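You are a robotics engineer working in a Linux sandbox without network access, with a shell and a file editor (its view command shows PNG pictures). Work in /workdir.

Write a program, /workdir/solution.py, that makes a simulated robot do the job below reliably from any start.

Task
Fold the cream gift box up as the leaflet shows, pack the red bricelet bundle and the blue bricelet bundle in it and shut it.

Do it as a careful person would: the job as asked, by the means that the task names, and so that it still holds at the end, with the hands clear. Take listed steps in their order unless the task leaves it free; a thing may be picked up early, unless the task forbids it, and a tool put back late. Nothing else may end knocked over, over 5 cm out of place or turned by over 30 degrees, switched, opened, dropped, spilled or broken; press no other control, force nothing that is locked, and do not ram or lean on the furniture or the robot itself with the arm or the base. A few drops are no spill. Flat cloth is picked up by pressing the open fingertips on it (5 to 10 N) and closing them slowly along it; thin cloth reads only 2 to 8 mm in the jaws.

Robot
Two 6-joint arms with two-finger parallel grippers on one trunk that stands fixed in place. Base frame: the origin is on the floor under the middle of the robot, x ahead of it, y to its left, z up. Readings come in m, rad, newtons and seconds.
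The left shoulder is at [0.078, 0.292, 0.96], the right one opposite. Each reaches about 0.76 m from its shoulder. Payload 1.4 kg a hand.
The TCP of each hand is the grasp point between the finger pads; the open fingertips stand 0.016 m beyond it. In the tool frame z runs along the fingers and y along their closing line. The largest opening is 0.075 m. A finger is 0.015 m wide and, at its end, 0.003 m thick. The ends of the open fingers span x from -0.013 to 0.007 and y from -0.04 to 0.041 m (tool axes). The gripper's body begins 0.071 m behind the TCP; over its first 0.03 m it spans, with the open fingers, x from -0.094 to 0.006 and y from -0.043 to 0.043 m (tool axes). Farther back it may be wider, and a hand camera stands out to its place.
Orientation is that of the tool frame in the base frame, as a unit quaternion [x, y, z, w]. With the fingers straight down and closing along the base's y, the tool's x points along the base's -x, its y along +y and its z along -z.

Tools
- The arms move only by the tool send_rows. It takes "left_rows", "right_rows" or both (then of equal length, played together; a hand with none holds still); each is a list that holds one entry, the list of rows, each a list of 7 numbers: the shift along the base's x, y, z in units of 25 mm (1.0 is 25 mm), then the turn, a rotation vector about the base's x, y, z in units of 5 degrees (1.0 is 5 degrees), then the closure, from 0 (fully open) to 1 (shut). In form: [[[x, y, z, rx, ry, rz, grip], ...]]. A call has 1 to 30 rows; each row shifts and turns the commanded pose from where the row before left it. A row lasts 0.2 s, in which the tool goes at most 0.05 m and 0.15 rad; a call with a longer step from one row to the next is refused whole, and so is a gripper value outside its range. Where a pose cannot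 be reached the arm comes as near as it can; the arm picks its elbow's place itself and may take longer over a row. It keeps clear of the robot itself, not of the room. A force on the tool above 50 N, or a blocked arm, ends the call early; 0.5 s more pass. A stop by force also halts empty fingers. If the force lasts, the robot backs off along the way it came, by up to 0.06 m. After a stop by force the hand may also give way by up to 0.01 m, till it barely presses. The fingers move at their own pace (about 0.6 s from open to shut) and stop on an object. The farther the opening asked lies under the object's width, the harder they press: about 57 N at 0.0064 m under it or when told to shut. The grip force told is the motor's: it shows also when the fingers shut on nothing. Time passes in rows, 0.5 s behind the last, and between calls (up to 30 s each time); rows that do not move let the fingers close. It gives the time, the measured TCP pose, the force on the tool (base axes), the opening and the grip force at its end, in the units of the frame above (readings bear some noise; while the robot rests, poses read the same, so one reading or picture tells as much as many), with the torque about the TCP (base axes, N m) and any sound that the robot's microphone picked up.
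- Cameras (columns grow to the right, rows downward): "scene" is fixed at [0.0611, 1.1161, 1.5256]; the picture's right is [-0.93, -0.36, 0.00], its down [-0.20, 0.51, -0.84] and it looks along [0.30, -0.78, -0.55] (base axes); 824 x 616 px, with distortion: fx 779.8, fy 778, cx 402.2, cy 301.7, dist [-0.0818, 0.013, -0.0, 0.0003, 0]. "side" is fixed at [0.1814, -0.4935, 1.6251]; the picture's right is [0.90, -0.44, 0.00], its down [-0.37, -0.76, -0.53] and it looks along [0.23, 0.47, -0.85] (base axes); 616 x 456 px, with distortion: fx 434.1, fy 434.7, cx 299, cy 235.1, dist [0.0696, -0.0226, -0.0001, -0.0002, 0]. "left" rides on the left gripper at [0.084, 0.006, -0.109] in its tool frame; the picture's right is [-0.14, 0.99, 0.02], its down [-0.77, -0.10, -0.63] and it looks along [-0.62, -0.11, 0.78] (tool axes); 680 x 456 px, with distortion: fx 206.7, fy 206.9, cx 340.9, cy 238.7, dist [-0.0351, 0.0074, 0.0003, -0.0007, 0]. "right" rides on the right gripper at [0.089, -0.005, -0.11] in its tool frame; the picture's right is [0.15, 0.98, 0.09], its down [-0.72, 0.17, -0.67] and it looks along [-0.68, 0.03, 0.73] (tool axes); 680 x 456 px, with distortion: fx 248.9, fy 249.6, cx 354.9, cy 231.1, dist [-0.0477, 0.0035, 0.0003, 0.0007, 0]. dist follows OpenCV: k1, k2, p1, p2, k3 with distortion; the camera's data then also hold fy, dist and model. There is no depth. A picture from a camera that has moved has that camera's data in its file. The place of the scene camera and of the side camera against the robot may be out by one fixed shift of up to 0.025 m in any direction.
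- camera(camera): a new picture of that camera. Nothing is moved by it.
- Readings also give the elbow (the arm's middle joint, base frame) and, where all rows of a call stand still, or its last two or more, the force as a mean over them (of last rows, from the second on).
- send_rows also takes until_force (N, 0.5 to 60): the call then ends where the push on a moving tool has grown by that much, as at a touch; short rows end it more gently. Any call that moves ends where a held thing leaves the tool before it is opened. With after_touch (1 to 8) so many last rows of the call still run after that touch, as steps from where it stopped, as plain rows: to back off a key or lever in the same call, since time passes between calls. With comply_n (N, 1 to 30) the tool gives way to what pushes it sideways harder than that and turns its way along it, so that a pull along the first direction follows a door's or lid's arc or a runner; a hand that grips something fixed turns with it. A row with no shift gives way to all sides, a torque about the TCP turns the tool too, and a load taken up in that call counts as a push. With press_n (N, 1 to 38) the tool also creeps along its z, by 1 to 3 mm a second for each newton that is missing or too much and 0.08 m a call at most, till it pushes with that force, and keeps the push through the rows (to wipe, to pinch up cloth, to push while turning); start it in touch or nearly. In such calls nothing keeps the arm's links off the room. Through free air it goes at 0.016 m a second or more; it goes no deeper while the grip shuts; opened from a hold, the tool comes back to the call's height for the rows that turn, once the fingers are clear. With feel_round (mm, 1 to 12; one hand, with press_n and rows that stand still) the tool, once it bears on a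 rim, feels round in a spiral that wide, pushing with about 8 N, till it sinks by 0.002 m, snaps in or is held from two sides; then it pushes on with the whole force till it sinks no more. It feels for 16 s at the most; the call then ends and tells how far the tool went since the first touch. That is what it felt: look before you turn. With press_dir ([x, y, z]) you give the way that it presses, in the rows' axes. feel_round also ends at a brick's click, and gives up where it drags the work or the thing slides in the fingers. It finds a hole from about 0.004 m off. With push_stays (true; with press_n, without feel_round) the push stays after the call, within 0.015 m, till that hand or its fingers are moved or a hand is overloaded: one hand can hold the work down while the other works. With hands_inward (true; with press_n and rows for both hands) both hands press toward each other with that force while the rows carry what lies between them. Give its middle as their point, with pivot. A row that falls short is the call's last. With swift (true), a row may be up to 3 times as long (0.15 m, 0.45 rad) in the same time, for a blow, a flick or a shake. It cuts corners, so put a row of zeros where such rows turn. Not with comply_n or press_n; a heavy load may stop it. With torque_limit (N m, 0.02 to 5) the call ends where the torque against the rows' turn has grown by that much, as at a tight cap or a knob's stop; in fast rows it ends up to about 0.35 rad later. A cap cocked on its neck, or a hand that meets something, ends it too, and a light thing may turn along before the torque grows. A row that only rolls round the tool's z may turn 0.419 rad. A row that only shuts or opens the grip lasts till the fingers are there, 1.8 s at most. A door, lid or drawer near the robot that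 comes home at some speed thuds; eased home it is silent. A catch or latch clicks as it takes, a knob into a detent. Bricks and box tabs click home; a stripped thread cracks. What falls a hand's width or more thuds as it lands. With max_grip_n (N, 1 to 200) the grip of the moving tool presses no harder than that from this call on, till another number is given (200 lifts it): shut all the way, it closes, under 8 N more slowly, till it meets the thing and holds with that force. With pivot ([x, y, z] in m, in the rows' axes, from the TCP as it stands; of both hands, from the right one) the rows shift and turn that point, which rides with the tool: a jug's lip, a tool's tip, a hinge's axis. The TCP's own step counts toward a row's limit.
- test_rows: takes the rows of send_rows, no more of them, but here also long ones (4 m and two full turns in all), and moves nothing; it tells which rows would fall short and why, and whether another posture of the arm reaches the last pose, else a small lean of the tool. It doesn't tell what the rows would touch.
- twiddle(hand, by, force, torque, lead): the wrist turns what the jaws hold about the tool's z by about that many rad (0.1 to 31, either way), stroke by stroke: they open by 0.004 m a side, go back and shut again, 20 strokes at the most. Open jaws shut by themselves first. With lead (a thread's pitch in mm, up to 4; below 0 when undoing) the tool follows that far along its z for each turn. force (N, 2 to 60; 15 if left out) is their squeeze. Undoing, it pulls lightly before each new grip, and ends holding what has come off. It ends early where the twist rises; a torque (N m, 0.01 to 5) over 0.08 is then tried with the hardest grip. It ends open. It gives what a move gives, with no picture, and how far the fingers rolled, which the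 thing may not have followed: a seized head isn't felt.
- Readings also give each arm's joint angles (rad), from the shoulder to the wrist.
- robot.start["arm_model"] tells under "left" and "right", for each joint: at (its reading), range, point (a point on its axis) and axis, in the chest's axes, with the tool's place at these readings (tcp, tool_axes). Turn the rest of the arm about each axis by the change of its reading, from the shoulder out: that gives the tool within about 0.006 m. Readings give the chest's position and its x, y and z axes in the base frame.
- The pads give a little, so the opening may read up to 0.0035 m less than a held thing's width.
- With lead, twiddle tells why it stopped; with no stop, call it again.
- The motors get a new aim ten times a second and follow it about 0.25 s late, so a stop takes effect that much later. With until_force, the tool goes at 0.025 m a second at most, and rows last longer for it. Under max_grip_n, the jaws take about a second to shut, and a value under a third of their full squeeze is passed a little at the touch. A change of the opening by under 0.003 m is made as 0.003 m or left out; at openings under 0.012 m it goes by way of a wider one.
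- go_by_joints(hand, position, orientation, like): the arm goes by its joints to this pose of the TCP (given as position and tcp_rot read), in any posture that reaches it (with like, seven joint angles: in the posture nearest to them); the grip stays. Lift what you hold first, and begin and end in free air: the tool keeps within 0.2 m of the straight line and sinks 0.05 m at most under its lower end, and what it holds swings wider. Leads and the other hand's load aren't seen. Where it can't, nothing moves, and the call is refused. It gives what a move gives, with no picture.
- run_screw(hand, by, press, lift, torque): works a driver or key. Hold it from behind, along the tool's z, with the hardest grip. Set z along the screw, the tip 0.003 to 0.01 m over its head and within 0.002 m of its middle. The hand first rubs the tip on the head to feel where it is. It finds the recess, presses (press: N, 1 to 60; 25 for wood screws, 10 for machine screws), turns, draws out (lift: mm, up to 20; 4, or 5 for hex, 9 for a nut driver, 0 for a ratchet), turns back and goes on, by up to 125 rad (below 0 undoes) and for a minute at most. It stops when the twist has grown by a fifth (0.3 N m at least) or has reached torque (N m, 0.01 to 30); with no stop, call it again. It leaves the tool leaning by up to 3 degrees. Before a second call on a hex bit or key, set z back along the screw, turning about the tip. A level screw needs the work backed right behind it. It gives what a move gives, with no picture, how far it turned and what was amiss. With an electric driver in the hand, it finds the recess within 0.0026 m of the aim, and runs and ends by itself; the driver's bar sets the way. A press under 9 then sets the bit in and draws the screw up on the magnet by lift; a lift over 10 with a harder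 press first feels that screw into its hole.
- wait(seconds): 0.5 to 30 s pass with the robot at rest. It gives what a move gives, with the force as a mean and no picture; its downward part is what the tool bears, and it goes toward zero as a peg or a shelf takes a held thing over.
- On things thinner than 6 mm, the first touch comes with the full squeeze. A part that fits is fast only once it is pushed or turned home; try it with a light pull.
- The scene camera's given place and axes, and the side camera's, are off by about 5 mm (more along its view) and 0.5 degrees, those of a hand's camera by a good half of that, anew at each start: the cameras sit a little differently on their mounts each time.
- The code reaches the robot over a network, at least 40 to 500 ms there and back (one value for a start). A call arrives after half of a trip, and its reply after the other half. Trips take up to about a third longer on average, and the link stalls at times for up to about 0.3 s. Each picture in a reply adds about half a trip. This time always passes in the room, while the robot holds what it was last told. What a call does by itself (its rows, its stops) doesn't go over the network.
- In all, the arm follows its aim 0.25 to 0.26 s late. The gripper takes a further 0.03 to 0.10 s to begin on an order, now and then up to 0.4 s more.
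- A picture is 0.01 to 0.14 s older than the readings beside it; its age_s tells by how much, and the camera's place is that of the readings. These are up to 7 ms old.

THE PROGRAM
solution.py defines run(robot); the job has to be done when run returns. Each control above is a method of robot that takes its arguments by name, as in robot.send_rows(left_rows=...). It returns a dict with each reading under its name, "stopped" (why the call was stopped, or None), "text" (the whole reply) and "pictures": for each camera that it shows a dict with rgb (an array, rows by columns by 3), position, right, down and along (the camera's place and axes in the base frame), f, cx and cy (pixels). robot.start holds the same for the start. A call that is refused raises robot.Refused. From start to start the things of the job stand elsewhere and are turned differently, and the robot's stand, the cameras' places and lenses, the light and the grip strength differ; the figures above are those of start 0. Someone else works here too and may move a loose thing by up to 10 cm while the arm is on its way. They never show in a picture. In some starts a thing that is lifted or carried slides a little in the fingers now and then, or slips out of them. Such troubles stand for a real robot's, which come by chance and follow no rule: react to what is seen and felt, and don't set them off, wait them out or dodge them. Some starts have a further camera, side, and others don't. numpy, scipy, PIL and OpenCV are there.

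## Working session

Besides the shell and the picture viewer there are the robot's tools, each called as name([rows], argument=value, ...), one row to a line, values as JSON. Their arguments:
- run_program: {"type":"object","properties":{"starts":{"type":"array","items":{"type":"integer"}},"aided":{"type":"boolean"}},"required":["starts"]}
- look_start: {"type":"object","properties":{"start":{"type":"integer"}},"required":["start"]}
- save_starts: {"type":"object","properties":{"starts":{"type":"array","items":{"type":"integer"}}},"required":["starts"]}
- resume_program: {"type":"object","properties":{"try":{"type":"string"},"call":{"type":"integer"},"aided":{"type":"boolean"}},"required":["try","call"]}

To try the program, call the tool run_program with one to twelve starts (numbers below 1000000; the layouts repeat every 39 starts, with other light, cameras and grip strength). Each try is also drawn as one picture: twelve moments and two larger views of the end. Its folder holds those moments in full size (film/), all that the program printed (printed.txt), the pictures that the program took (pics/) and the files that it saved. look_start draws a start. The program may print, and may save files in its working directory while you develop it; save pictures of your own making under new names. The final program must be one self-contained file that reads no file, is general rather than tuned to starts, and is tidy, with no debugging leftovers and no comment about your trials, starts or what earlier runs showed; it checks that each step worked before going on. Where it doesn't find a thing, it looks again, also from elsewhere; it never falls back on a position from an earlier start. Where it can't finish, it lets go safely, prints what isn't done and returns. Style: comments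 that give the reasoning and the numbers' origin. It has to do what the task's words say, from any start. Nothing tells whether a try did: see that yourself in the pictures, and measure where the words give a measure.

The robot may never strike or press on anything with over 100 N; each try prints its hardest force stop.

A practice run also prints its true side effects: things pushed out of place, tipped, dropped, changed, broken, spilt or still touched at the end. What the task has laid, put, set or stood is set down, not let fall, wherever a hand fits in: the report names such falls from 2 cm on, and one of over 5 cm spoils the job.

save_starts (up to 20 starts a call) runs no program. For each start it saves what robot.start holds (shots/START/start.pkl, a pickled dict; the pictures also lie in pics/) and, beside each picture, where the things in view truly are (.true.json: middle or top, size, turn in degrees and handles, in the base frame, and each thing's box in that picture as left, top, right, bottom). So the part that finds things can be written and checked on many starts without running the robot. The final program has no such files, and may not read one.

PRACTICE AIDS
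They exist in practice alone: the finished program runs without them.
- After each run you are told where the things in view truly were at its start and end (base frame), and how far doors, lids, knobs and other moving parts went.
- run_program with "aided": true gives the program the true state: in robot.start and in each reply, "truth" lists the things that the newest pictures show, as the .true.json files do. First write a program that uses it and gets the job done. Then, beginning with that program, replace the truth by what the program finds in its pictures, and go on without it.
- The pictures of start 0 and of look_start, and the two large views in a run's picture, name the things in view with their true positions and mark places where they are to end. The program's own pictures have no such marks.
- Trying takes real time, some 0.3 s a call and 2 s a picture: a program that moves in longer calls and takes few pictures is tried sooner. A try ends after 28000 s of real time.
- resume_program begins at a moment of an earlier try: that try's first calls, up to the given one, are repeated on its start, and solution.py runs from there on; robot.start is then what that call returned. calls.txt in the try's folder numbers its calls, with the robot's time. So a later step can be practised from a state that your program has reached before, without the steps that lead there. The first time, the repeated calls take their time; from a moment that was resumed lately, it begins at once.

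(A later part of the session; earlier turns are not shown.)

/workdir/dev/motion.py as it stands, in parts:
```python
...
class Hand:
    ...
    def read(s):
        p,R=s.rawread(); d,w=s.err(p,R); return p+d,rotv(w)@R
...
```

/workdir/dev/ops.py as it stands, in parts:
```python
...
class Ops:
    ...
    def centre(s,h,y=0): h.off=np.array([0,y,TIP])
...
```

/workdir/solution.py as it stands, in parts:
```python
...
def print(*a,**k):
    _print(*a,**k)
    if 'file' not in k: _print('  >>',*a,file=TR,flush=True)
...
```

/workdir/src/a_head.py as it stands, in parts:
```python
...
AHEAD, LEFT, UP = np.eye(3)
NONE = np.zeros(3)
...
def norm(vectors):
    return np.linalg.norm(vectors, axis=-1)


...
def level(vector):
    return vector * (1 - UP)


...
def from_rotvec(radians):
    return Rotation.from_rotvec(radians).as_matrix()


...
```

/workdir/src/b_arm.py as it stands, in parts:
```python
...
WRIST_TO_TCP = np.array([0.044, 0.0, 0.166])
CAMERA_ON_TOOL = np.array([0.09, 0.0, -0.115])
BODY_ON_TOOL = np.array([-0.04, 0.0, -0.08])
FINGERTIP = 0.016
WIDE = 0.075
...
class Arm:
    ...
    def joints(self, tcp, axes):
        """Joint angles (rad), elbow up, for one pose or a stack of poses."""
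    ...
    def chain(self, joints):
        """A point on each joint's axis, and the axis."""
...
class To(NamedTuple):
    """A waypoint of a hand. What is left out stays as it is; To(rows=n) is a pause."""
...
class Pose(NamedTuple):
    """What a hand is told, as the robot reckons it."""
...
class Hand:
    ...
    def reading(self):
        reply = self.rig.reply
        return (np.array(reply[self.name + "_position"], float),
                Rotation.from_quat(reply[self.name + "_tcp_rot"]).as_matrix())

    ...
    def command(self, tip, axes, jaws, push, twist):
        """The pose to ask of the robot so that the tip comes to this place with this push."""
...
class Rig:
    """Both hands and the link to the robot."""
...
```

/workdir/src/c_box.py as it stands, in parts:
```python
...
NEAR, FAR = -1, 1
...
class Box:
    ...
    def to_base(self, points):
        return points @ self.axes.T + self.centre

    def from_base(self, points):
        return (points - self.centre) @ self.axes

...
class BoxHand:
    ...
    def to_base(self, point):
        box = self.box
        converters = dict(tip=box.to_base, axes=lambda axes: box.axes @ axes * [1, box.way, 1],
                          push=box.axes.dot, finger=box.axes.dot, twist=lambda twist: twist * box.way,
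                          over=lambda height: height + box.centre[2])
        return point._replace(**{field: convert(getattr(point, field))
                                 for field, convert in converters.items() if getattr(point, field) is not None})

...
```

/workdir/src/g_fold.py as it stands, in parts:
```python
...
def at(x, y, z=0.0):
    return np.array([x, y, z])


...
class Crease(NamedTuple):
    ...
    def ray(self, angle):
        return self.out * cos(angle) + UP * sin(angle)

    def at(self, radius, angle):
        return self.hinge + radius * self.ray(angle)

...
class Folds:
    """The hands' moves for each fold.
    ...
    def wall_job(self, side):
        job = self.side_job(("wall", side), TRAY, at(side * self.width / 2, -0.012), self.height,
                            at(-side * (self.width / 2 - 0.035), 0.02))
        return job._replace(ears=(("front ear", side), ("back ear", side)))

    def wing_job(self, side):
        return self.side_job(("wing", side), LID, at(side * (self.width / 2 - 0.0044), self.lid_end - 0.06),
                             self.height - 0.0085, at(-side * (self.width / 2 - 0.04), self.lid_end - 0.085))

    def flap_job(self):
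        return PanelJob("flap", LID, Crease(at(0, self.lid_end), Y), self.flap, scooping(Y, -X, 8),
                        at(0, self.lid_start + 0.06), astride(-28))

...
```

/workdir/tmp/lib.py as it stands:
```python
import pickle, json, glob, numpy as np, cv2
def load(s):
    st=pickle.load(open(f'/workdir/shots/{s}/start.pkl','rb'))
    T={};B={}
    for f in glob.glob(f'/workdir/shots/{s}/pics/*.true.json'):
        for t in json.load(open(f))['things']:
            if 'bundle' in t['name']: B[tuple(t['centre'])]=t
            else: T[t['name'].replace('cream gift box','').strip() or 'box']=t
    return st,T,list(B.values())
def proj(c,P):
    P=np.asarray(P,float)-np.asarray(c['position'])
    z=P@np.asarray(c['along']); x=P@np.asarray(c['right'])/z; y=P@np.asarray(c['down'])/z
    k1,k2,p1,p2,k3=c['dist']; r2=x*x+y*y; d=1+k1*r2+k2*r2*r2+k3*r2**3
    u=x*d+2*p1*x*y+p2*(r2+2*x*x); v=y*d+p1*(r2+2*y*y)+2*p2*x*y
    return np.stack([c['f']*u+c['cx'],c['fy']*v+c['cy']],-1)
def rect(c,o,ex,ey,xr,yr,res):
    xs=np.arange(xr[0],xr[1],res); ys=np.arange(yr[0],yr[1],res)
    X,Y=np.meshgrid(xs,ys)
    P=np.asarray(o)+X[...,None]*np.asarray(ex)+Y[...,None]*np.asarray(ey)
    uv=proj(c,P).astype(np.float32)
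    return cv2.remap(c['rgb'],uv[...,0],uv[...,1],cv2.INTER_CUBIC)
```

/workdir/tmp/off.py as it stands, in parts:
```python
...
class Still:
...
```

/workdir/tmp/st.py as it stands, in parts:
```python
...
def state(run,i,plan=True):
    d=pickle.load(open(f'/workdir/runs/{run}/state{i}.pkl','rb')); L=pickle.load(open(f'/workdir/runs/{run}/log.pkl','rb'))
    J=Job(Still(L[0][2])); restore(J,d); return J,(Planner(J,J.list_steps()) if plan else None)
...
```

```bash
cd /workdir && ls runs/092_start24 runs/092_start24/film; ls runs/092_start24/pics | tail -20
```

```text
runs/092_start24:
calls.txt
film
film.png
log.pkl
looks.pkl
pics
printed.txt
solution.py
state0.pkl
state1.pkl
state10.pkl
state11.pkl
state12.pkl
state13.pkl
state14.pkl
state2.pkl
state3.pkl
state4.pkl
state5.pkl
state6.pkl
state7.pkl
state8.pkl
state9.pkl
trace.txt

runs/092_start24/film:
00_0s.png
01_88s.png
02_197s.png
03_413s.png
04_624s.png
05_751s.png
06_927s.png
07_1160s.png
08_1370s.png
09_1469s.png
10_1557s.png
11_1641s.png
836_scene.json
836_scene.png
837_side.json
837_side.png
841_left.json
841_left.png
842_right.json
842_right.png
843_scene.json
843_scene.png
844_side.json
844_side.png
881_left.json
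881_left.png
882_right.json
882_right.png
883_scene.json
883_scene.png
884_side.json
884_side.png
```

```bash
cd /workdir && python3 tmp/lv2.py 092_start7 547 558 | cut -c1-200; python3 tmp/lv2.py 092_start37 769 781 | cut -c1-200;  python3 tmp/lv2.py 092_start3 960 971 | cut -c1-200; python3 tmp/lv2.py 092_start24 700 710 | cut -c1-200
```

```text
#548 t1154 box 0,0,0 |r -4,-206,142 w0 F2,2,-1 |l -4,358,16 w0 F4,2,0 | lfe=90 ls=90 rbe=92 fw=90 rlw=100 wt=80 iw=99 lbe=93 rs=90 rfe=90 lf=54 llw=100 
#549 t1155 box 0,0,0 |r -12,-106,71 -12,-76,71 w30 F1,0,2 |l -4,358,16 w0 F0,0,2 |  
#550 t1158 box -1,-5,0 |r -12,-86,34 w9 F-1,-2,1 |l -3,363,16 w0 F0,1,2 |  
#551 t1160 box -1,-5,0 |r -12,-102,33 -11,-72,33 w30 F1,0,1 |l -3,363,16 w0 F1,-1,1 |  
#552 t1162 box -1,-5,0 |r -11,-90,65 w0 F0,2,3 |l -3,363,16 w0 F1,0,2 |  
#553 t1165 box -1,-5,0 |r -11,-93,45 w0 F-2,1,12 |l -3,363,16 w0 F1,1,2 |  
#554 t1171 box -1,-6,0 |r -11,-92,45 w0 F-1,0,11 |l -3,240,176 w0 F-4,-1,-2 | l=5 
#555 t1176 box -1,-6,0 |r -11,-92,45 w0 F-1,1,11 |l 2,356,15 w0 F-5,-4,2 | l=-2 
#556 t1182 box 1,-12,-2 |r -12,-90,46 w0 F0,-1,12 |l -12,129,185 w0 F-1,2,-4 | bw=72 l=8 
#557 t1183 box 1,-12,-2 |r -12,-90,46 w0 F0,-1,12 |l -11,101,187 w0 F-1,2,-1 | bw=81 
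#558 t1188 box 1,-12,-2 |r -12,-90,46 w0 F-1,-2,13 |l -11,-7,131 w0 F1,1,2 | bw=90 l=50 
#770 t1643 box 0,0,0 |r -3,-205,145 w0 F3,0,0 |l -9,344,8 w0 F-1,0,2 | iw=99 wt=80 lfe=90 fw=90 lbe=93 rfe=90 ls=90 llw=100 rs=90 rbe=90 lf=55 rlw=100 
#771 t1645 box 0,0,0 |r -8,-101,72 -8,-71,72 w30 F1,1,2 |l -9,344,8 w0 F-2,-2,2 |  
#772 t1648 box 0,-3,0 |r -10,-84,34 w9 F0,0,1 |l -9,347,8 w0 F-1,0,1 | iw=101 
#773 t1650 box 0,-3,0 |r -10,-99,34 -10,-69,34 w30 F-1,-2,1 |l -9,347,8 w0 F-2,0,2 |  
#774 t1652 box 0,-3,0 |r -10,-86,65 w0 F0,1,3 |l -9,347,8 w0 F-1,-1,2 |  
#775 t1655 box 0,-3,0 |r -13,-92,42 w0 F0,1,8 |l -9,347,8 w0 F-1,-2,3 |  
#776 t1662 box 0,-5,0 |r -13,-91,41 w0 F1,-2,9 |l -9,231,163 w0 F-3,-2,-2 | l=5 
#777 t1666 box 0,-5,0 |r -24,-104,20 w0 F-1,0,3 |l -4,342,11 w0 F-3,-3,2 | l=-2 
#778 t1673 box 1,-22,-1 |r -23,-91,18 w0 F-1,0,2 |l -8,144,169 w0 F2,2,-1 | bw=65 l=8 
#779 t1674 box 2,-22,-1 t1 |r -24,-91,18 w0 F0,0,1 |l -9,109,173 w0 F-5,3,1 | bw=76 
#780 t1679 box 7,-22,-4 t10 |r -24,-92,18 w0 F0,0,1 |l -17,14,114 w0 F-4,5,2 | bw=91 l=48 
#781 t1685 box 4,-32,-3 |r -9,-67,142 -12,-18,138 w49 F5,4,1 |l -15,22,115 w0 F-3,2,2 | lf=63 
#961 t1823 box 0,0,0 |r 0,-201,142 w0 F5,0,0 |l -12,357,9 w0 F-1,-2,4 | rbe=91 lbe=93 rlw=100 llw=100 rs=90 ls=90 lf=58 fw=90 rfe=90 lfe=90 iw=99 wt=80 
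#962 t1825 box 0,0,0 |r -12,-102,71 -12,-72,71 w30 F-2,-1,2 |l -12,357,8 w0 F0,0,1 |  
#963 t1828 box 0,-1,0 |r -13,-87,34 w9 F-1,-1,2 |l -12,358,8 w0 F0,-1,3 | iw=101 
#964 t1830 box 0,-1,0 |r -13,-102,34 -13,-72,34 w30 F-1,0,2 |l -12,358,8 w0 F1,0,1 |  
#965 t1832 box 0,-1,0 |r -13,-88,65 w0 F0,0,2 |l -12,358,8 w0 F0,-1,2 |  
#966 t1834 box 0,-1,0 |r -12,-89,47 w0 F1,2,12 |l -12,358,8 w0 F0,-1,2 |  
#967 t1841 box 0,-1,0 |r -12,-88,47 w0 F1,-1,12 |l -11,240,172 w0 F-1,-1,-2 | l=5 
#968 t1845 box 0,-1,0 |r -12,-88,47 w0 F1,-1,11 |l -12,353,8 w0 F-4,-3,3 | l=-2 
#969 t1852 box 2,-6,-1 |r -13,-85,48 w0 F1,-1,11 |l -12,127,178 w0 F-2,2,-2 | bw=73 l=9 iw=98 
#970 t1853 box 2,-6,-1 |r -13,-85,48 w0 F1,-1,12 |l -12,99,179 w0 F-4,2,-1 | bw=82 
#971 t1858 box 2,-6,-1 |r -13,-85,48 w0 F0,-1,11 |l -13,-8,122 w0 F-4,4,2 | bw=90 l=52 
#700 t1382 box 0,0,0 |r 0,-206,146 w0 F4,1,1 |l -11,361,13 w0 F0,0,2 | llw=100 lf=68 lbe=92 bw=6 rlw=99 rbe=86 ls=90 rs=90 lfe=90 fw=89 wt=80 iw=99 rfe=90 
#701 t1384 box 0,0,0 |r -8,-107,70 -8,-78,70 w30 F1,0,2 |l -11,361,12 w0 F0,0,3 |  
#702 t1386 box 0,-3,1 |r -12,-88,34 w9 F0,-1,2 |l -4,364,12 w0 F1,-1,2 | l=-2 iw=100 
#703 t1388 box 0,-3,1 |r -12,-103,34 -12,-74,34 w30 F0,-1,2 |l -4,364,12 w0 F1,-1,2 |  
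#704 t1390 box 0,-3,1 |r -11,-93,65 w0 F1,0,4 |l -4,364,12 w0 F1,0,2 |  
#705 t1393 box 0,-3,1 |r -13,-95,43 w0 F-1,0,11 |l -4,364,12 w0 F0,0,2 |  
#706 t1399 box 1,-3,0 |r -12,-96,43 w0 F-1,1,9 |l -10,240,175 w0 F-2,-2,-2 | l=5 lf=72 bw=40 
#707 t1403 box 1,-3,0 |r -12,-96,43 w0 F-1,1,11 |l -9,355,14 w0 F-3,-2,2 | l=-2 lf=68 bw=2 
#708 t1410 box 2,-4,0 |r -13,-95,43 w0 F-2,1,9 |l -10,124,184 w0 F0,1,-2 | lf=72 bw=6 
#709 t1411 box 2,-4,0 |r -13,-95,43 w0 F-1,0,10 |l -11,95,186 w0 F-5,0,-1 |  
#710 t1416 box 2,-4,0 |r -13,-95,43 w0 F-1,0,10 |l -15,-11,120 w0 F-4,3,3 |  
```

```bash
cd /workdir && cat > tmp/bw.py <<'E'
import sys,pickle,glob,re,os
for run in sorted(glob.glob('/workdir/runs/0[789]*')):
    try: tr=open(run+'/trace.txt').read(); L=pickle.load(open(run+'/log.pkl','rb'))
    except Exception: continue
    m=re.search(r'== 14 .*#(\d+)',tr)
    if not m or 'def lift_lid' not in open(run+'/solution.py').read(): continue
    n0=int(re.search(r'== \d+ .*#(\d+)',tr)[1]) if L[0][2]['time']>1 else 0
    a=int(m[1])-n0; o=[]
    for name,kw,r in L[a+5:a+11]:
        T={t['name'][15:]:t.get('now') for t in r.get('truth',[])}
        o.append(f"{T.get('back wall')}/{T.get('lid')}/{T.get('lid flap')}")
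    print(os.path.basename(run),' '.join(o))
E
python3 tmp/bw.py
```

```text
087_start1 1.2/-1.1/53.1 1.2/-1.1/53.1 43.6/4.7/53.5 4.5/-1.6/53.3 73.1/8.3/53.5 82.1/8.3/53.5
092_start24 0.9/-1.1/55.3 0.9/-1.1/55.3 42.3/5.3/56.9 2.1/-2.1/55.8 5.5/-1.4/68.6 5.5/-1.4/68.6
092_start3 None/-0.6/57.5 None/-0.6/57.5 None/5.1/57.9 None/-2.1/57.7 72.7/8.7/58.0 81.5/8.7/58.0
092_start37 None/-1.1/55.3 None/-1.1/55.3 None/4.9/55.8 None/-1.5/55.6 65.3/7.9/55.6 75.8/8.6/55.6
092_start7 None/-1.5/54.1 None/-1.5/54.1 None/4.9/55.1 None/-2.1/54.2 72.2/8.3/54.5 80.8/8.5/54.5
```

```bash
cd /workdir && cat tmp/st.py tmp/off.py tmp/ed.py; cat src/f_bench.py
```

```text
# load a saved state offline:  J,P = state(run,i)
exec(open('/workdir/tmp/off.py').read())
exec(open('/workdir/dev/wrap.py').read().split('def run(robot)')[0]); w=open('/workdir/dev/wrap.py').read(); exec(w[w.index('def snapshot'):])
def NOTE(*a): pass
def state(run,i,plan=True):
    d=pickle.load(open(f'/workdir/runs/{run}/state{i}.pkl','rb')); L=pickle.load(open(f'/workdir/runs/{run}/log.pkl','rb'))
    J=Job(Still(L[0][2])); restore(J,d); return J,(Planner(J,J.list_steps()) if plan else None)
def mapimg(J,poses=()):
    t=J.table; im=np.zeros(MAP.shape[:2]+(3,),np.uint8); im[t.inside>0]=(90,120,150); im[t.free<=0]=(0,0,200)
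    def poly(p,c): cv2.polylines(im,[np.column_stack(map_cells(p)[::-1]).astype(np.int32)],True,c,1)
    poly(J.box.to_base(J.box.pattern.outline),(255,255,255))
    for c,y in poses: poly(J.box.pattern.outline@J.box.axes_at(y).T+c,(0,255,0))
    for b in J.bundles.values(): poly(b.spine(),(255,100,0))
    return im[::-1,::-1]
"""offline helpers"""
import sys,glob,time,pickle,json; sys.path.insert(0,'/workdir/tmp')
from lib import load
for f in sorted(glob.glob('/workdir/src/[a-y]_*.py')): exec(compile(open(f).read(),f,'exec'))
np.set_printoptions(precision=1,suppress=True,linewidth=200)
def truthpose(T):
    b=T['box']; c=np.array(b['centre'][:2]); k=next(k for k in('lid flap','lid','back wall','front wall') if k in T); v=(np.array(T[k]['centre'][:2])-c)*(-1 if k=='front wall' else 1)
    H=np.mean([2*np.linalg.norm(np.subtract(T[q]['centre'],T[q]['pivot'])) for q in('left side','right side','front wall','back wall') if q in T])
    return np.array([*c,b['foot_top_z'][0]]),np.degrees(np.arctan2(v[1],v[0]))-90,np.array([b['size'][0],b['size'][1],H])
class Still:
    def __init__(s,st): s.start=st
    def camera(s,camera): return s.start
class Replay:
    """plays back a logged run; motion calls just advance"""
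    Refused=RuntimeError
    def __init__(s,run):
        s.dir=glob.glob(f'/workdir/runs/{run}')[0]; s.log=pickle.load(open(s.dir+'/log.pkl','rb')); s.start=s.log[0][2]; s.i=0
        s.cams=[i for i,e in enumerate(s.log) if e[0]=='camera']
        fs=sorted((f for f in glob.glob(s.dir+'/pics/*.png')),key=lambda f:int(f.split('/')[-1].split('_')[0])); s.files=dict(zip(s.cams,fs[-len(s.cams):]))
    def send_rows(s,**k):
        if s.i+1<len(s.log) and s.log[s.i+1][0]!='camera': s.i+=1
        return s.log[s.i][2]
    def camera(s,camera):
        s.i=next(i for i in s.cams if i>s.i); r=dict(s.log[s.i][2]); r['pictures']={camera:dict(r['pictures'][camera],rgb=cv2.imread(s.files[s.i])[...,::-1])}; return r
def sub(f,a,b,n=1):
    f='/workdir/'+f; s=open(f).read(); assert s.count(a)>=1,(f,a); assert n!=1 or s.count(a)==1,(f,a,s.count(a)); open(f,'w').write(s.replace(a,b))
def between(f,a,b,new):
    """replace from the start of a up to (not including) b"""
    f='/workdir/'+f; s=open(f).read(); assert s.count(a)==1,(f,a,s.count(a)); i=s.index(a); j=s.index(b,i+len(a)) if b else len(s); open(f,'w').write(s[:i]+new+s[j:])
# --------------------------------------------------------------------------------------
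# Looking, and moving things about on the table
# --------------------------------------------------------------------------------------

# Poses for pictures, for the left hand and mirrored for the right one: fingertip (x, y, z),
# heading of the camera's side, lean (x, y). The first set, at the height where the hands
# begin, takes in the whole table. The second, with z over the table, spreads over the places
# and leans of the work, so that each joint's error shows.
SURVEY_POSES = [((0.33, 0.48, 0.95), 255, (0, 0)), ((0.42, 0.42, 0.95), 180, (-22, 0)),
                ((0.38, 0.14, 0.95), 180, (-20, 5)), ((0.30, 0.12, 0.95), 90, (0, 5)),
                ((0.30, 0.36, 0.95), 135, (0, 0))]
GAUGE_POSES = [((0.45, 0.28, 0.12), 100, (0, 10)), ((0.44, 0.16, 0.10), 180, (-5, 35)),
               ((0.42, 0.02, 0.10), 90, (-5, 25)), ((0.29, -0.02, 0.12), 90, (0, 15)),
               ((0.35, -0.08, 0.10), 180, (-10, 35)), ((0.38, 0.04, 0.16), 170, (-28, 0)),
               ((0.40, 0.13, 0.14), 235, (-8, -5)), ((0.33, 0.08, 0.14), 55, (0, 0)),
               ((0.32, 0.20, 0.11), 170, (-12, 0))]
COLOURS = ("red", "blue")
TRAY, LID = 0, 1  # the hand at the tray's end of the blank, and the one at the lid's end
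HIGH = 0.085      # a fingertip this far over the table passes over all walls


class Bench:
    """The robot at its table, with what it knows of the box and the bundles."""

    def __init__(self, robot):
        self.rig = Rig(robot)
        self.box = self.table = None
        self.hands = []      # the tray's and the lid's hand, in the frame of the box
        self.bundles = {}    # those that still lie on the table
        self.clarity = 0.35  # how clearly the box's edges showed when it was last found

    def stand_back(self, but=None):
        rests = {hand: AHEAD * 0.3 + hand.outward * 0.42 + UP * 0.95 for hand in self.rig.hands if hand is not but}
        self.rig.deploy({hand: To(rest, stance(-AHEAD), WIDE, over=rest[2], finger=NONE)
                         for hand, rest in rests.items() if norm(hand.aim - rest) > 0.001})

    def tour(self, poses, height=0.0):
        """A picture of each hand's camera from each of these poses."""
        views = []
        for hand in self.rig.hands:
            mirror = AHEAD + hand.outward + UP
            for tip, camera, lean in poses:
                axes = stance(yawed(camera) @ AHEAD * mirror, np.r_[lean, 0] * mirror)
                hand.move(To(tip * mirror + UP * height, axes, over=0), To(rows=1), speed=0.2)
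                views.append(View(self.rig, hand.name))
            self.stand_back()
        return views

    def survey(self):
        """Find the blank; from its outline, its size, the table's height and the arms' errors."""
        rig = self.rig
        self.stand_back()
        fixed = [View(rig, name) for name in ("scene", "side") if name in rig.robot.start["pictures"]]
        views = self.tour(SURVEY_POSES)
        found = find_blank(fixed + views)
        if not found:
            raise Setback("the blank is not to be seen")
        pattern, centre, yaw = found
        views += self.tour(GAUGE_POSES, centre[2])
        for _ in range(2):
            sightings, pattern = sight_blank(views, pattern, centre, yaw)
            if any(sum(s.view.hand is hand for s in sightings) < 7 for hand in rig.hands):
                raise Setback("too few pictures show the blank at one place")
            centre, yaw, scale, scatter = calibrate(rig.hands, sightings, centre, yaw)
            pattern = Pattern(*pattern.size * scale)
        if scatter > 0.005:
            raise Setback("the pictures disagree on the blank's place")
        for sighting in sight_blank(fixed, pattern, centre, yaw, resize=False)[0]:
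            rig.fixed_cameras[sighting.view.name] = sighting.camera(centre, yaw)
        for view in views:
            view.place()
        self.box = Box(pattern, centre, yaw)
        self.hands = [BoxHand(hand, self.box) for hand in rig.hands[::-self.box.way]]
        places = [spot_bundle(views, colour, centre[2], self.in_reach()) for colour in COLOURS]
        self.table = Table(views, self.box, places)
        self.bundles = {colour: self.look_at_bundle(colour, place) for colour, place in zip(COLOURS, places)}
        return True

    def in_reach(self):
        return np.any([norm(level(MAP - hand.arm.shoulder)) < 0.72 for hand in self.rig.hands], axis=0)

    def nearer_hand(self, place):
        return min(self.rig.hands, key=lambda hand: norm(place - hand.arm.shoulder))

    def box_views(self, height):
        """Pictures of the box from two sides, which between them fix every panel's angle."""
        box = self.box
        goals = {}
        # Once all is packed, the tray's hand stays outside the lid's swing.
        for own, y, camera in zip(self.hands, (-0.09 if self.bundles else -0.2, 0.2), (0.4, 4)):
            hand = own.hand
            tip = box.to_base(LEFT * y) + UP * height
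            # Each hand keeps to where it has room, however the box lies.
            sideways = np.clip(tip @ hand.outward, box.to_base(LEFT * 0.055) @ hand.outward + 0.13, 0.45)
            tip = AHEAD * np.clip(tip[0], 0.33, 0.47) + hand.outward * sideways + UP * tip[2]
            axes = stance(hand.outward * camera - AHEAD, hand.outward * 8 - AHEAD * 5)
            goals[hand] = To(tip, axes, 0.0, over=tip[2], finger=NONE)
        self.rig.deploy(goals)
        self.rig.move({hand: [To(rows=1)] for hand in goals})
        self.rig.regain_step()
        return [View(self.rig, name) for name in ("left", "right", *self.rig.fixed_cameras)]

    def look(self, *creases):
        """Find the box again, and with it the angles of these creases (name: angles to try)."""
        for height in (0.14, 0.2):
            tracker = Tracker(self.box, self.box_views(height))
            clarity = tracker.follow(0.03, 8, creases)
            # A model that has caught on the wrong edges is at most 0.7 times as clear as a true one.
            if clarity < 0.85 * self.clarity:
                clarity = tracker.follow(0.14, 40, creases)
            if clarity > 0.7 * self.clarity:
                self.clarity = max(clarity, 0.3)
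                return tracker.views
        self.clarity = max(0.8 * self.clarity, 0.3)
        raise Setback("the box is not where, or not as, it should be")

    def look_at_bundle(self, colour, place):
        """The bundle as a hand sees it from above; if it is gone, it is sought on the whole table."""
        for attempt in range(3):
            if attempt:
                self.stand_back()
                place = spot_bundle(self.tour(SURVEY_POSES), colour, self.table.height,
                                    self.in_reach() & (self.table.inside > 0))
            hand = self.nearer_hand(place)
            self.stand_back(but=hand)
            home = level(hand.arm.shoulder - place)
            # The fingertips stay beyond the bundle, out of the camera's way to it.
            lean = unit(home) * np.interp(norm(home), [0.35, 0.62], [0, 38])
            axes = stance(yawed(25 * attempt * (-1)**attempt) @ home, lean)
            tip = place - axes @ [max(0.02, 0.27 - norm(home)), 0, 0.17]
            hand.move(To(tip, axes, WIDE, over=place[2] + 0.13, finger=NONE), To(rows=1), speed=0.2)
            bundle = see_bundle(View(self.rig, hand.name), colour, place)
            if bundle:
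                return bundle
        raise Setback(f"the {colour} bundle is not to be seen")
```

```bash
cd /workdir && sed -n '61,$p' runs/092_start3/trace.txt | grep -v "resume\|!!\| bend " | cut -c1-150 | head -60
```

```text
#328 look q0.38 399,122,-2 nW~2 nFE~0 nBE~0 |  | d-2,-1,-0
#362 scoop 0.839 16.2 16.2 16.4 |  | d-1,-1,-0 | -115,-17,12 31,24,-12
#389 scoop 0.904 18.5 16.1 16.4 | nW=5 | d-1,-1,-0 | -118,-16,7 34,24,-9
  >> the near side wall up: stopped in row 17 (right hand): the force on the tool passed its limit at 50 N (the readings are from after the stop); the
#419 fix step 19.7 | nW=0 | d1,-1,-0 | -141,-107,113 38,100,100
#420 fix step 24.9 |  | d1,-1,-0 | -141,-108,112 38,117,103
#427 look q0.37 402,122,-2 nW~0 nFE~0 nBE~0 |  | d-1,-1,-1
#457 scoop 0.842 27.3 25.4 11.6 | nW=21 | d0,-1,-1 | -113,-17,20 29,23,-12
#480 scoop 0.863 51.6 41.4 10 | nW=46 | d1,-1,-1 | -102,-16,32 33,24,-9
#495 pressed 171 0.775 | nW=162 nFE=-79 nBE=-79 | d1,-1,-1 | -45,-20,4 35,24,-9
#500 fix step 3.4 | nW=93 nFE=-43 nBE=-43 | d1,-1,-1 | -8,-98,120 -1,203,138
#501 fix step 23.2 |  | d1,-1,-1 | -8,-98,120 -4,220,137
#505 look q0.38 402,122,-2 nW~92 nFE~-40 nBE~-45 |  | d1,-1,-0
== 1 the far side wall up #505
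#505 aside 520,-416 95 |  | d1,-1,-0 | -9,-118,113 -4,221,138
#510 close 1,-1 |  | d1,-1,-0 | 60,-462,82 -111,296,207
#512 grip 48.6 |  | d1,-1,-0 | 58,-462,9 -111,296,207
#514 above 48.6 |  | d1,-1,-0 | 136,-534,21 -111,296,207
#515 down 48.6 |  | d1,-1,-0 | 135,-534,8 -111,296,207
#520 fix step 8.55 |  | d1,-1,-0 | -1,-89,148 -1,203,140
#524 look q0.38 403,123,-2 |  | d0,-2,-0
#531 fix step 8.66 |  | d12,86,1 | 2,-93,148 3,202,142
#535 look q0.38 380,-30,1 |  | d1,-1,0
#545 look q0.38 379,-111,-1 |  | d0,0,-0
#560 scoop 0.845 27.9 21.8 4.4 | fW=23 | d0,0,-0 | 113,-10,18 -40,28,-8
#573 scoop 0.833 48.8 37.7 3.6 | fW=47 | d0,0,-0 | 103,-10,28 -44,29,-11
#586 pressed 166 0.695 | fW=160 fFE=-76 fBE=-76 | d0,-1,-0 | 39,-16,8 -47,30,-13
#594 look q0.37 379,-111,-1 fW~92 nW~94 fFE~-35 fBE~-40 | fW=92 fFE=-40 fBE=-40 | d0,-2,-0
== 2 a back ear in #594
#604 look q0.36 388,-141,-1 |  | d1,-2,1
#610 twist  | fBE=161 | d1,-2,1 | 64,53,33 -2,224,-6
#618 look q0.37 388,-140,-1 | fBE=91 | d1,-3,1
== 3 a back ear in #618
#624 twist  | nW=90 nBE=166 | d1,-3,1 | -68,48,33 -2,225,-6
#632 look q0.37 387,-141,-1 | nBE=94 | d1,-2,1
== 4 a front ear in #632
#638 twist  | nFE=165 | d1,-2,1 | -65,-47,34 -2,226,-6
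#646 look q0.36 387,-143,-1 | nFE=93 | d1,0,1
== 5 a front ear in #646
#652 twist  | fFE=165 | d1,0,1 | 66,-46,35 -1,225,-6
#660 look q0.37 388,-143,-1 | fFE=93 | d0,1,1
== 6 the front wall up #660
#663 tilt 2.2 |  | d-1,-1,-0 t3 | -13,-219,12 -76,14,45
#668 up  | front=88 rim=7 inner=6 | d-1,-1,-0 | -9,-85,90 -5,42,-7
#677 over  | front=82 rim=94 inner=12 | d-1,-1,-0 | -11,-50,42 -5,42,-7
#685 look q0.41 385,-145,-1 front~52 rim~6 | front=51 rim=52 inner=1 nFE=89 fFE=91 | d2,0,0
  >> the front wall up: not yet as it should be
#691 look q0.48 385,-145,-1 front~48 rim~60 |  | d1,0,-0
== 7 the inner wall's tabs home #691
#695 up  | front=88 | d1,0,-0 | -11,-91,44 -6,43,-7
#696 shut 44.6 |  | d1,0,-0 | -8,-91,45 -6,43,-7
#697 over 38.6 | front=90 rim=92 inner=6 | d1,0,-0 | -10,-90,41 -6,43,-7
#700 sink 9 32.9 | rim=98 inner=25 | d1,0,-0 | -11,-91,28 -6,43,-7
#701 sink 9 26.5 | inner=47 | d1,0,-0 | -11,-91,19 -6,43,-7
#702 tuck 19.4 | inner=61 | d1,0,-0 | -11,-89,18 -6,43,-7
#704 rock 14.3 | rim=76 inner=92 | d1,0,-0 | -11,-84,20 -6,43,-7
#706 tuck 15.1 | rim=79 inner=88 | d1,0,-0 | -10,-90,20 -6,43,-7
#708 rock 8.6 | rim=74 inner=106 | d1,0,-0 | -10,-87,21 -6,43,-7
#710 slip 14 |  | d1,0,-0 | -11,-87,20 -6,43,-7
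  >>    HEARD 711 click, click
```

```bash
cd /workdir && cat > tmp/cl.py <<'E'
exec(open('/workdir/tmp/st.py').read())
NAMES=['f-','f+','slide','motor','cam','upper','fore','wlink']
def balls(hand,pose):
    tcp,axes,jaws=pose; links=hand.arm.chain(hand.arm.joints(tcp,axes))[0]; half=jaws/2
    rods=[([-.003,s*(half+0.002),0.012],[-0.012,s*(half+0.010),-0.06],0.008,0.016) for s in(-1,1)]
    rods+=[([-0.04,-0.015,-0.095],[-0.04,0.015,-0.095],0.042,0.042),([-0.044,0,-0.11],[-0.044,0,-0.2],0.04,0.04),([0,0,-0.12],CAMERA_ON_TOOL,0.014,0.024)]
    rods=[(tcp+axes@a,tcp+axes@b,*r) for a,b,*r in rods]+[(a,b,0.04,0.04) for a,b in zip(links[1:4],links[2:5])]
    return np.vstack([np.linspace(np.r_[a,ra],np.r_[b,rb],16) for a,b,ra,rb in rods])
def cmd(own,tip,axes,jaws,push,finger):
    p=own.to_base(To(tip,axes,jaws,push,0.,finger=finger)); h=own.hand; h.finger=np.sign(p.axes[:,1]@p.finger)
    h.command(*p[:5]); h.trailing=np.zeros(6); return h.command(*p[:5])
def gap(J,job,push,angle,lift,show=False):
    w,h=J.hands[job.role],J.hands[1-job.role]; c=job.crease; out=c.out
    toward=level(job.held-c.at(job.height+.011,0)); aside=toward/-(toward@out)+out
    A=cmd(w,c.at(job.height-.002,angle+5),job.axes,job.height+.01,c.ray(angle+90)*lift+(aside-c.ray(angle))*push,out)
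    B=cmd(h,job.held-UP*.002,job.holding,0.,-UP*26-(aside-out)*(push-4),NONE)
    a,b=balls(w.hand,A),balls(h.hand,B); d=norm(a[:,None,:3]-b[:,:3])-a[:,None,3]-b[:,3]; i,j=np.unravel_index(d.argmin(),d.shape)
    if show: print('  worker tips',J.box.from_base(a[[0,16],:3])*1000,'holder',J.box.from_base(b[[0,15],:3])*1000)
    return d.min()*1000,f'{NAMES[i//16]}{i%16}-{NAMES[j//16]}{j%16}'
def worst(J,job): return min(gap(J,job,*x) for x in((8,0,-4),(12,0,0),(15,0,1),(15,10,3),(15,20,5),(15,27,7),(11,40,4)))
if __name__=='__main__':
  for run in ['092_start3','092_start7','092_start24','092_start37','090_start3','090_start4','090_start19','090_start7']:
    o=[]
    for i,f in((1,lambda F:F.wall_job(NEAR)),(2,lambda F:F.wall_job(FAR)),(10,lambda F:F.flap_job()),(11,lambda F:F.wing_job(NEAR)),(12,lambda F:F.wing_job(FAR))):
        try: J,_=state(run,i,False)
        except Exception: continue
        job=f(Folds(J)); g=worst(J,job); o.append(f'{g[0]:.0f} {g[1]}')
        if run=='092_start3' and i==1: print(gap(J,job,15,14,4,True))
    print(run,J.box.pattern.size*1000,o)
E
cd tmp && python3 cl.py
```

```text
  worker tips [[ 53.3   7.  109.8]
 [  0.   17.8  78.7]] holder [[-61.9  59.  -65.5]
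 [-23.   69.7  -4.7]]
(np.float64(40.35167522629316), 'f+0-slide0')
092_start3 [152.4 181.8  48.7] ['33 f+0-slide0', '107 f+0-slide0', '16 f-0-slide15', '29 f-0-fore15', '123 f+0-slide15']
092_start7 [161.2 181.3  50.1] ['65 f-0-fore15', '124 f-0-slide0', '18 f-0-slide15', '33 f+0-fore15', '130 f+0-slide15']
092_start24 [147.6 184.2  45.6] ['57 f-0-fore15', '133 f-0-slide0', '28 f-0-slide15', '51 f-0-wlink5', '135 f+0-slide15']
092_start37 [166.9 172.6  46.8] ['58 f+0-fore15', '131 f+0-slide0', '-15 f-0-motor8', '27 f-0-cam10', '118 f+0-slide15']
090_start3 [152.7 182.1  48.6] ['28 f+0-slide0', '99 f+0-slide0', '11 f-0-slide15']
090_start4 [172.6 172.7  52.7] ['60 f-0-cam13', '135 f+0-slide15', '15 f+0-slide0', '50 f+0-cam15', '138 f-0-slide0']
090_start19 [166.2 176.3  49.3] ['35 f+0-wlink1', '113 f-0-slide15', '7 f+0-slide0']
090_start7 [160.9 182.4  50. ] ['66 f-0-fore15', '124 f-0-slide0', '19 f-0-slide15', '34 f+0-wlink1', '131 f+0-slide15']
```

```bash
cd /workdir/tmp && cat > cl2.py <<'E'
__name__='x'; exec(open('cl.py').read())
import re,os
# commanded poses straight from the logs: integrate rows from the start up to the first stop
def commanded(run):
    L=pickle.load(open(f'/workdir/runs/{run}/log.pkl','rb')); rig=Rig(Still(L[0][2])); S={h:Pose(*h.reading(),h.jaws) for h in rig.hands}
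    for n,(name,kw,r) in enumerate(L):
        rig.reply=r
        if name=='go_by_joints':
            h=next(h for h in rig.hands if h.name==kw['hand']); S[h]=Pose(*h.reading(),S[h].jaws)
        if name!='send_rows': continue
        m=re.findall(r'row (\d+): ([^;]*); short',r['text']); last=min([int(x[0]) for x in m],default=99)
        for k in range(min(last,max(len(v[0]) for q,v in kw.items() if 'rows' in q))):
            for h in rig.hands:
                if h.name+'_rows' in kw:
                    w=np.array(kw[h.name+'_rows'][0][k]); S[h]=Pose(S[h].tcp+w[:3]*.025,from_rotvec(np.radians(w[3:6]*5))@S[h].axes,(1-w[6])*WIDE)
            if k==last-1 or k%3==0: yield n,rig,dict(S),(m[0][1] if k==last-1 else None)
        if m or r['stopped']: return
def table(rig,S):
    a,b=(balls(h,S[h]) for h in rig.hands); d=norm(a[:,None,:3]-b[:,:3])-a[:,None,3]-b[:,3]; t=d.reshape(8,16,8,16).min(axis=(1,3))*1000; return np.minimum(t,t.T)
np.set_printoptions(precision=0)
best=np.full((8,8),999.)
for run in sorted(os.path.basename(r) for r in glob.glob('/workdir/runs/0[89]*')):
    try:
        if pickle.load(open(f'/workdir/runs/{run}/log.pkl','rb'))[0][2]['time']>1: continue
        for n,rig,S,why in commanded(run):
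            t=table(rig,S)
            if why and 'other' in why: print(run,n,why); print(t[np.triu_indices(8)].astype(int))
            else: best=np.minimum(best,t)
    except FileNotFoundError: pass
print(' '.join(f'{NAMES[i]}/{NAMES[j]}' for i,j in zip(*np.triu_indices(8)))); print(best[np.triu_indices(8)].astype(int))
E
time python3 cl2.py
```

```text
090_start3 146 the arm would meet the other arm
[147  91  91  57 110 180  42  42 102  50  46  49 169  64  45 130  97  83 107  37  75 114 106  98  44  92 142 169 112 142 347 126  98 123  76 146]
092_start3 134 the arm would meet the other arm
[143  91  89  61 109 181  49  48 103  48  46  57 176  65  47 122  96  73 111  40  76 112  96 100  47  92 135 173 116 134 345 126 100 123  77 146]
f-/f- f-/f+ f-/slide f-/motor f-/cam f-/upper f-/fore f-/wlink f+/f+ f+/slide f+/motor f+/cam f+/upper f+/fore f+/wlink slide/slide slide/motor slide/cam slide/upper slide/fore slide/wlink motor/motor motor/cam motor/upper motor/fore motor/wlink cam/cam cam/upper cam/fore cam/wlink upper/upper upper/fore upper/wlink fore/fore fore/wlink wlink/wlink
[-11 -12  -7  15  20 133  26  25  -7   0  22  16 128  30  30 -22  -2   4  78  38  24  16  12  81  45  43  80 110  62  41 282 118  93  82  72  71]
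real	0m28.551s
user	0m28.466s
sys	0m0.059s
```

```bash
cd /workdir/tmp && cat > cl3.py <<'E'
__name__='x'; exec(open('cl.py').read())
def fg(J,job):
    w,h=J.hands[job.role],J.hands[1-job.role]; c=job.crease; out=c.out; r=[]
    toward=level(job.held-c.at(job.height+.011,0)); aside=toward/-(toward@out)+out
    for push,angle,lift in ((0,0,0),(12,0,0),(15,10,4),(15,27,8)):
        A=cmd(w,c.at(job.height-.002,angle+5),job.axes,job.height+.01,c.ray(angle+90)*lift+(aside-c.ray(angle))*push,out)
        B=cmd(h,job.held-UP*.002,job.holding,0.,-UP*26-(aside-out)*max(0,push-4),NONE)
        a,b=balls(w.hand,A),balls(h.hand,B); d=norm(a[:,None,:3]-b[:,:3])-a[:,None,3]-b[:,3]; t=d.reshape(8,16,8,16).min(axis=(1,3))*1000
        r.append(min(t[2,6],t[6,2],t[3,6]-7,t[6,3]-7))
    return min(r)-39
def lane(J,job):
    P=[]
    for own,tip,ax in((J.hands[job.role],job.crease.at(job.height,0),job.axes),(J.hands[1-job.role],job.held,job.holding)):
        p=own.to_base(To(tip,ax)); tcp=p.tip-p.axes[:,2]*FINGERTIP; P.append((level(tcp+p.axes@BODY_ON_TOOL),level(own.hand.arm.shoulder),level(tcp-p.axes@WRIST_TO_TCP)))
    return min(norm(a[0]-np.linspace(b[1],b[2],30)).min() for a,b in(P,P[::-1]))*1000
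for run in ['092_start3','092_start7','092_start24','092_start37','090_start4','090_start19']:
    for i,f in((1,lambda F:F.wall_job(NEAR)),(2,lambda F:F.wall_job(FAR)),(10,lambda F:F.flap_job()),(11,lambda F:F.wing_job(NEAR)),(12,lambda F:F.wing_job(FAR))):
        try: J,_=state(run,i,False)
        except Exception: continue
        job=f(Folds(J)); c=J.box.centre.copy(); o=[]
        for dy in(0,-.08,-.04,.04,.08):
            J.box.centre=c+LEFT*dy; o.append(f'{lane(J,job):.0f}:{fg(J,job):.0f}')
        print(run,i,(c[:2]*1000).round(),round(J.box.yaw),*o)
E
python3 cl3.py
```

```text
092_start3 1 [402. 122.] -2 159:7 194:7 177:6 139:6 117:6
092_start3 2 [ 379. -111.] -1 183:99 162:112 173:106 191:91 198:83
092_start3 10 [ 387. -154.] -1 225:38 225:19 225:29 225:46 225:53
092_start3 11 [ 388. -154.] -1 227:18 208:8 219:12 234:27 239:38
092_start3 12 [383. -36.] 1 150:101 170:86 160:94 138:108 125:116
092_start7 1 [414. -64.] 9 256:47 269:64 263:55 246:40 235:35
092_start7 2 [ 402. -155.] 2 167:118 142:133 155:125 178:110 187:102
092_start7 10 [ 404. -172.] 2 225:40 225:22 225:31 225:49 225:56
092_start7 11 [ 404. -172.] 2 221:20 198:13 210:16 229:27 237:38
092_start7 12 [395. -20.] 2 146:113 168:99 157:106 133:121 119:128
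092_start24 1 [523. 127.] 21 217:42 237:52 228:47 204:39 190:39
092_start24 2 [ 418. -220.] 4 142:116 116:131 130:123 154:108 164:101
092_start24 10 [ 450. -129.] 3 224:44 224:30 224:38 224:49 224:52
092_start24 11 [ 452. -315.] -7 189:22 162:17 176:19 200:26 210:31
092_start24 12 [397. -30.] -1 144:114 163:101 154:107 133:121 120:127
092_start37 1 [465.   1.] 12 242:42 260:56 252:48 230:37 216:32
092_start37 2 [ 393. -156.] 7 158:127 130:140 145:133 170:121 180:114
092_start37 10 [ 450. -317.] 4 213:-14 213:-22 213:-18 213:-8 213:-1
092_start37 11 [ 449. -318.] 4 157:6 120:-2 139:2 173:9 188:13
092_start37 12 [396. -19.] 2 151:107 172:93 163:100 139:115 125:122
090_start4 1 [ 514. -117.] -17 221:45 189:38 205:41 235:50 247:55
090_start4 2 [426. 266.] 10 156:124 181:108 169:116 142:140 128:198
090_start4 10 [454. 142.] 1 219:23 219:34 219:29 219:16 219:8
090_start4 11 [450. 322.] 13 206:34 230:46 219:40 192:30 176:26
090_start4 12 [413.  -8.] -1 139:117 111:133 125:125 152:110 163:102
090_start19 1 [401.  40.] 4 220:15 190:10 206:12 232:20 241:29
090_start19 2 [392. 154.] 2 177:110 197:96 188:103 165:117 152:124
090_start19 10 [386. 164.] 2 220:29 220:45 220:38 220:20 220:10
```

```bash
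cd /workdir/tmp && cat t8.py
```

```text
# offline logistics with perfect execution
exec(open('/workdir/tmp/off.py').read())
class TB: pass
OUT=[]
def NOTE(t,*v):
    if t=='aside': OUT.append(f'A{v[1]:.0f}')
class Sim(Job):
    def look(s,*a): pass
    def slide(s,c,y): s.box.centre,s.box.yaw=c[-1],y[-1]; OUT.append('s')
    def pick(s,c):
        b=s.bundles[c]; h=s.nearer_hand(b.centre); st=s.gripping(h,b)[0]
        if st>1.2: OUT.append(f'RAKE{st:.1f}')
        return h,b
    def carry(s,c,h,b,g): s.bundles[c]=g
for s in [int(a) for a in sys.argv[1:]] or range(39):
    st,T,_=load(s); o,yaw,size,inside,free,B=pickle.load(open(f'lay{s}.pkl','rb')); OUT.clear()
    j=Sim(Still(st)); j.box=Box(Pattern(*size),o,yaw); j.hands=[BoxHand(h,j.box) for h in j.rig.hands[::-j.box.way]]
    j.table=TB(); j.table.inside,j.table.free,j.table.height=inside,free,o[2]
    j.bundles={c:Bundle(np.array([*b['centre'][:2],o[2]]),yawed(b['yaw'])@AHEAD) for c,b in zip(COLOURS,B)}
    S=j.list_steps(); P=Planner(j,S); F=j.box.folds
    try:
      for i,x in enumerate(S):
        j.make_ready(P,i); OUT.append('.,;!'[min(3,int(P.cost(x,j.box.centre[None],np.array([j.box.yaw]))[0]*2))])
        if i<6: F[list(x.creases[0])[0]]=90
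        if i==7: F.update(front=90,rim=80,inner=100)
        if i in(12,13): c=COLOURS[i-12]; j.pick(c); del j.bundles[c]
    except Setback as e: OUT.append(str(e))
    print(s,''.join(OUT),end=' | ')
```

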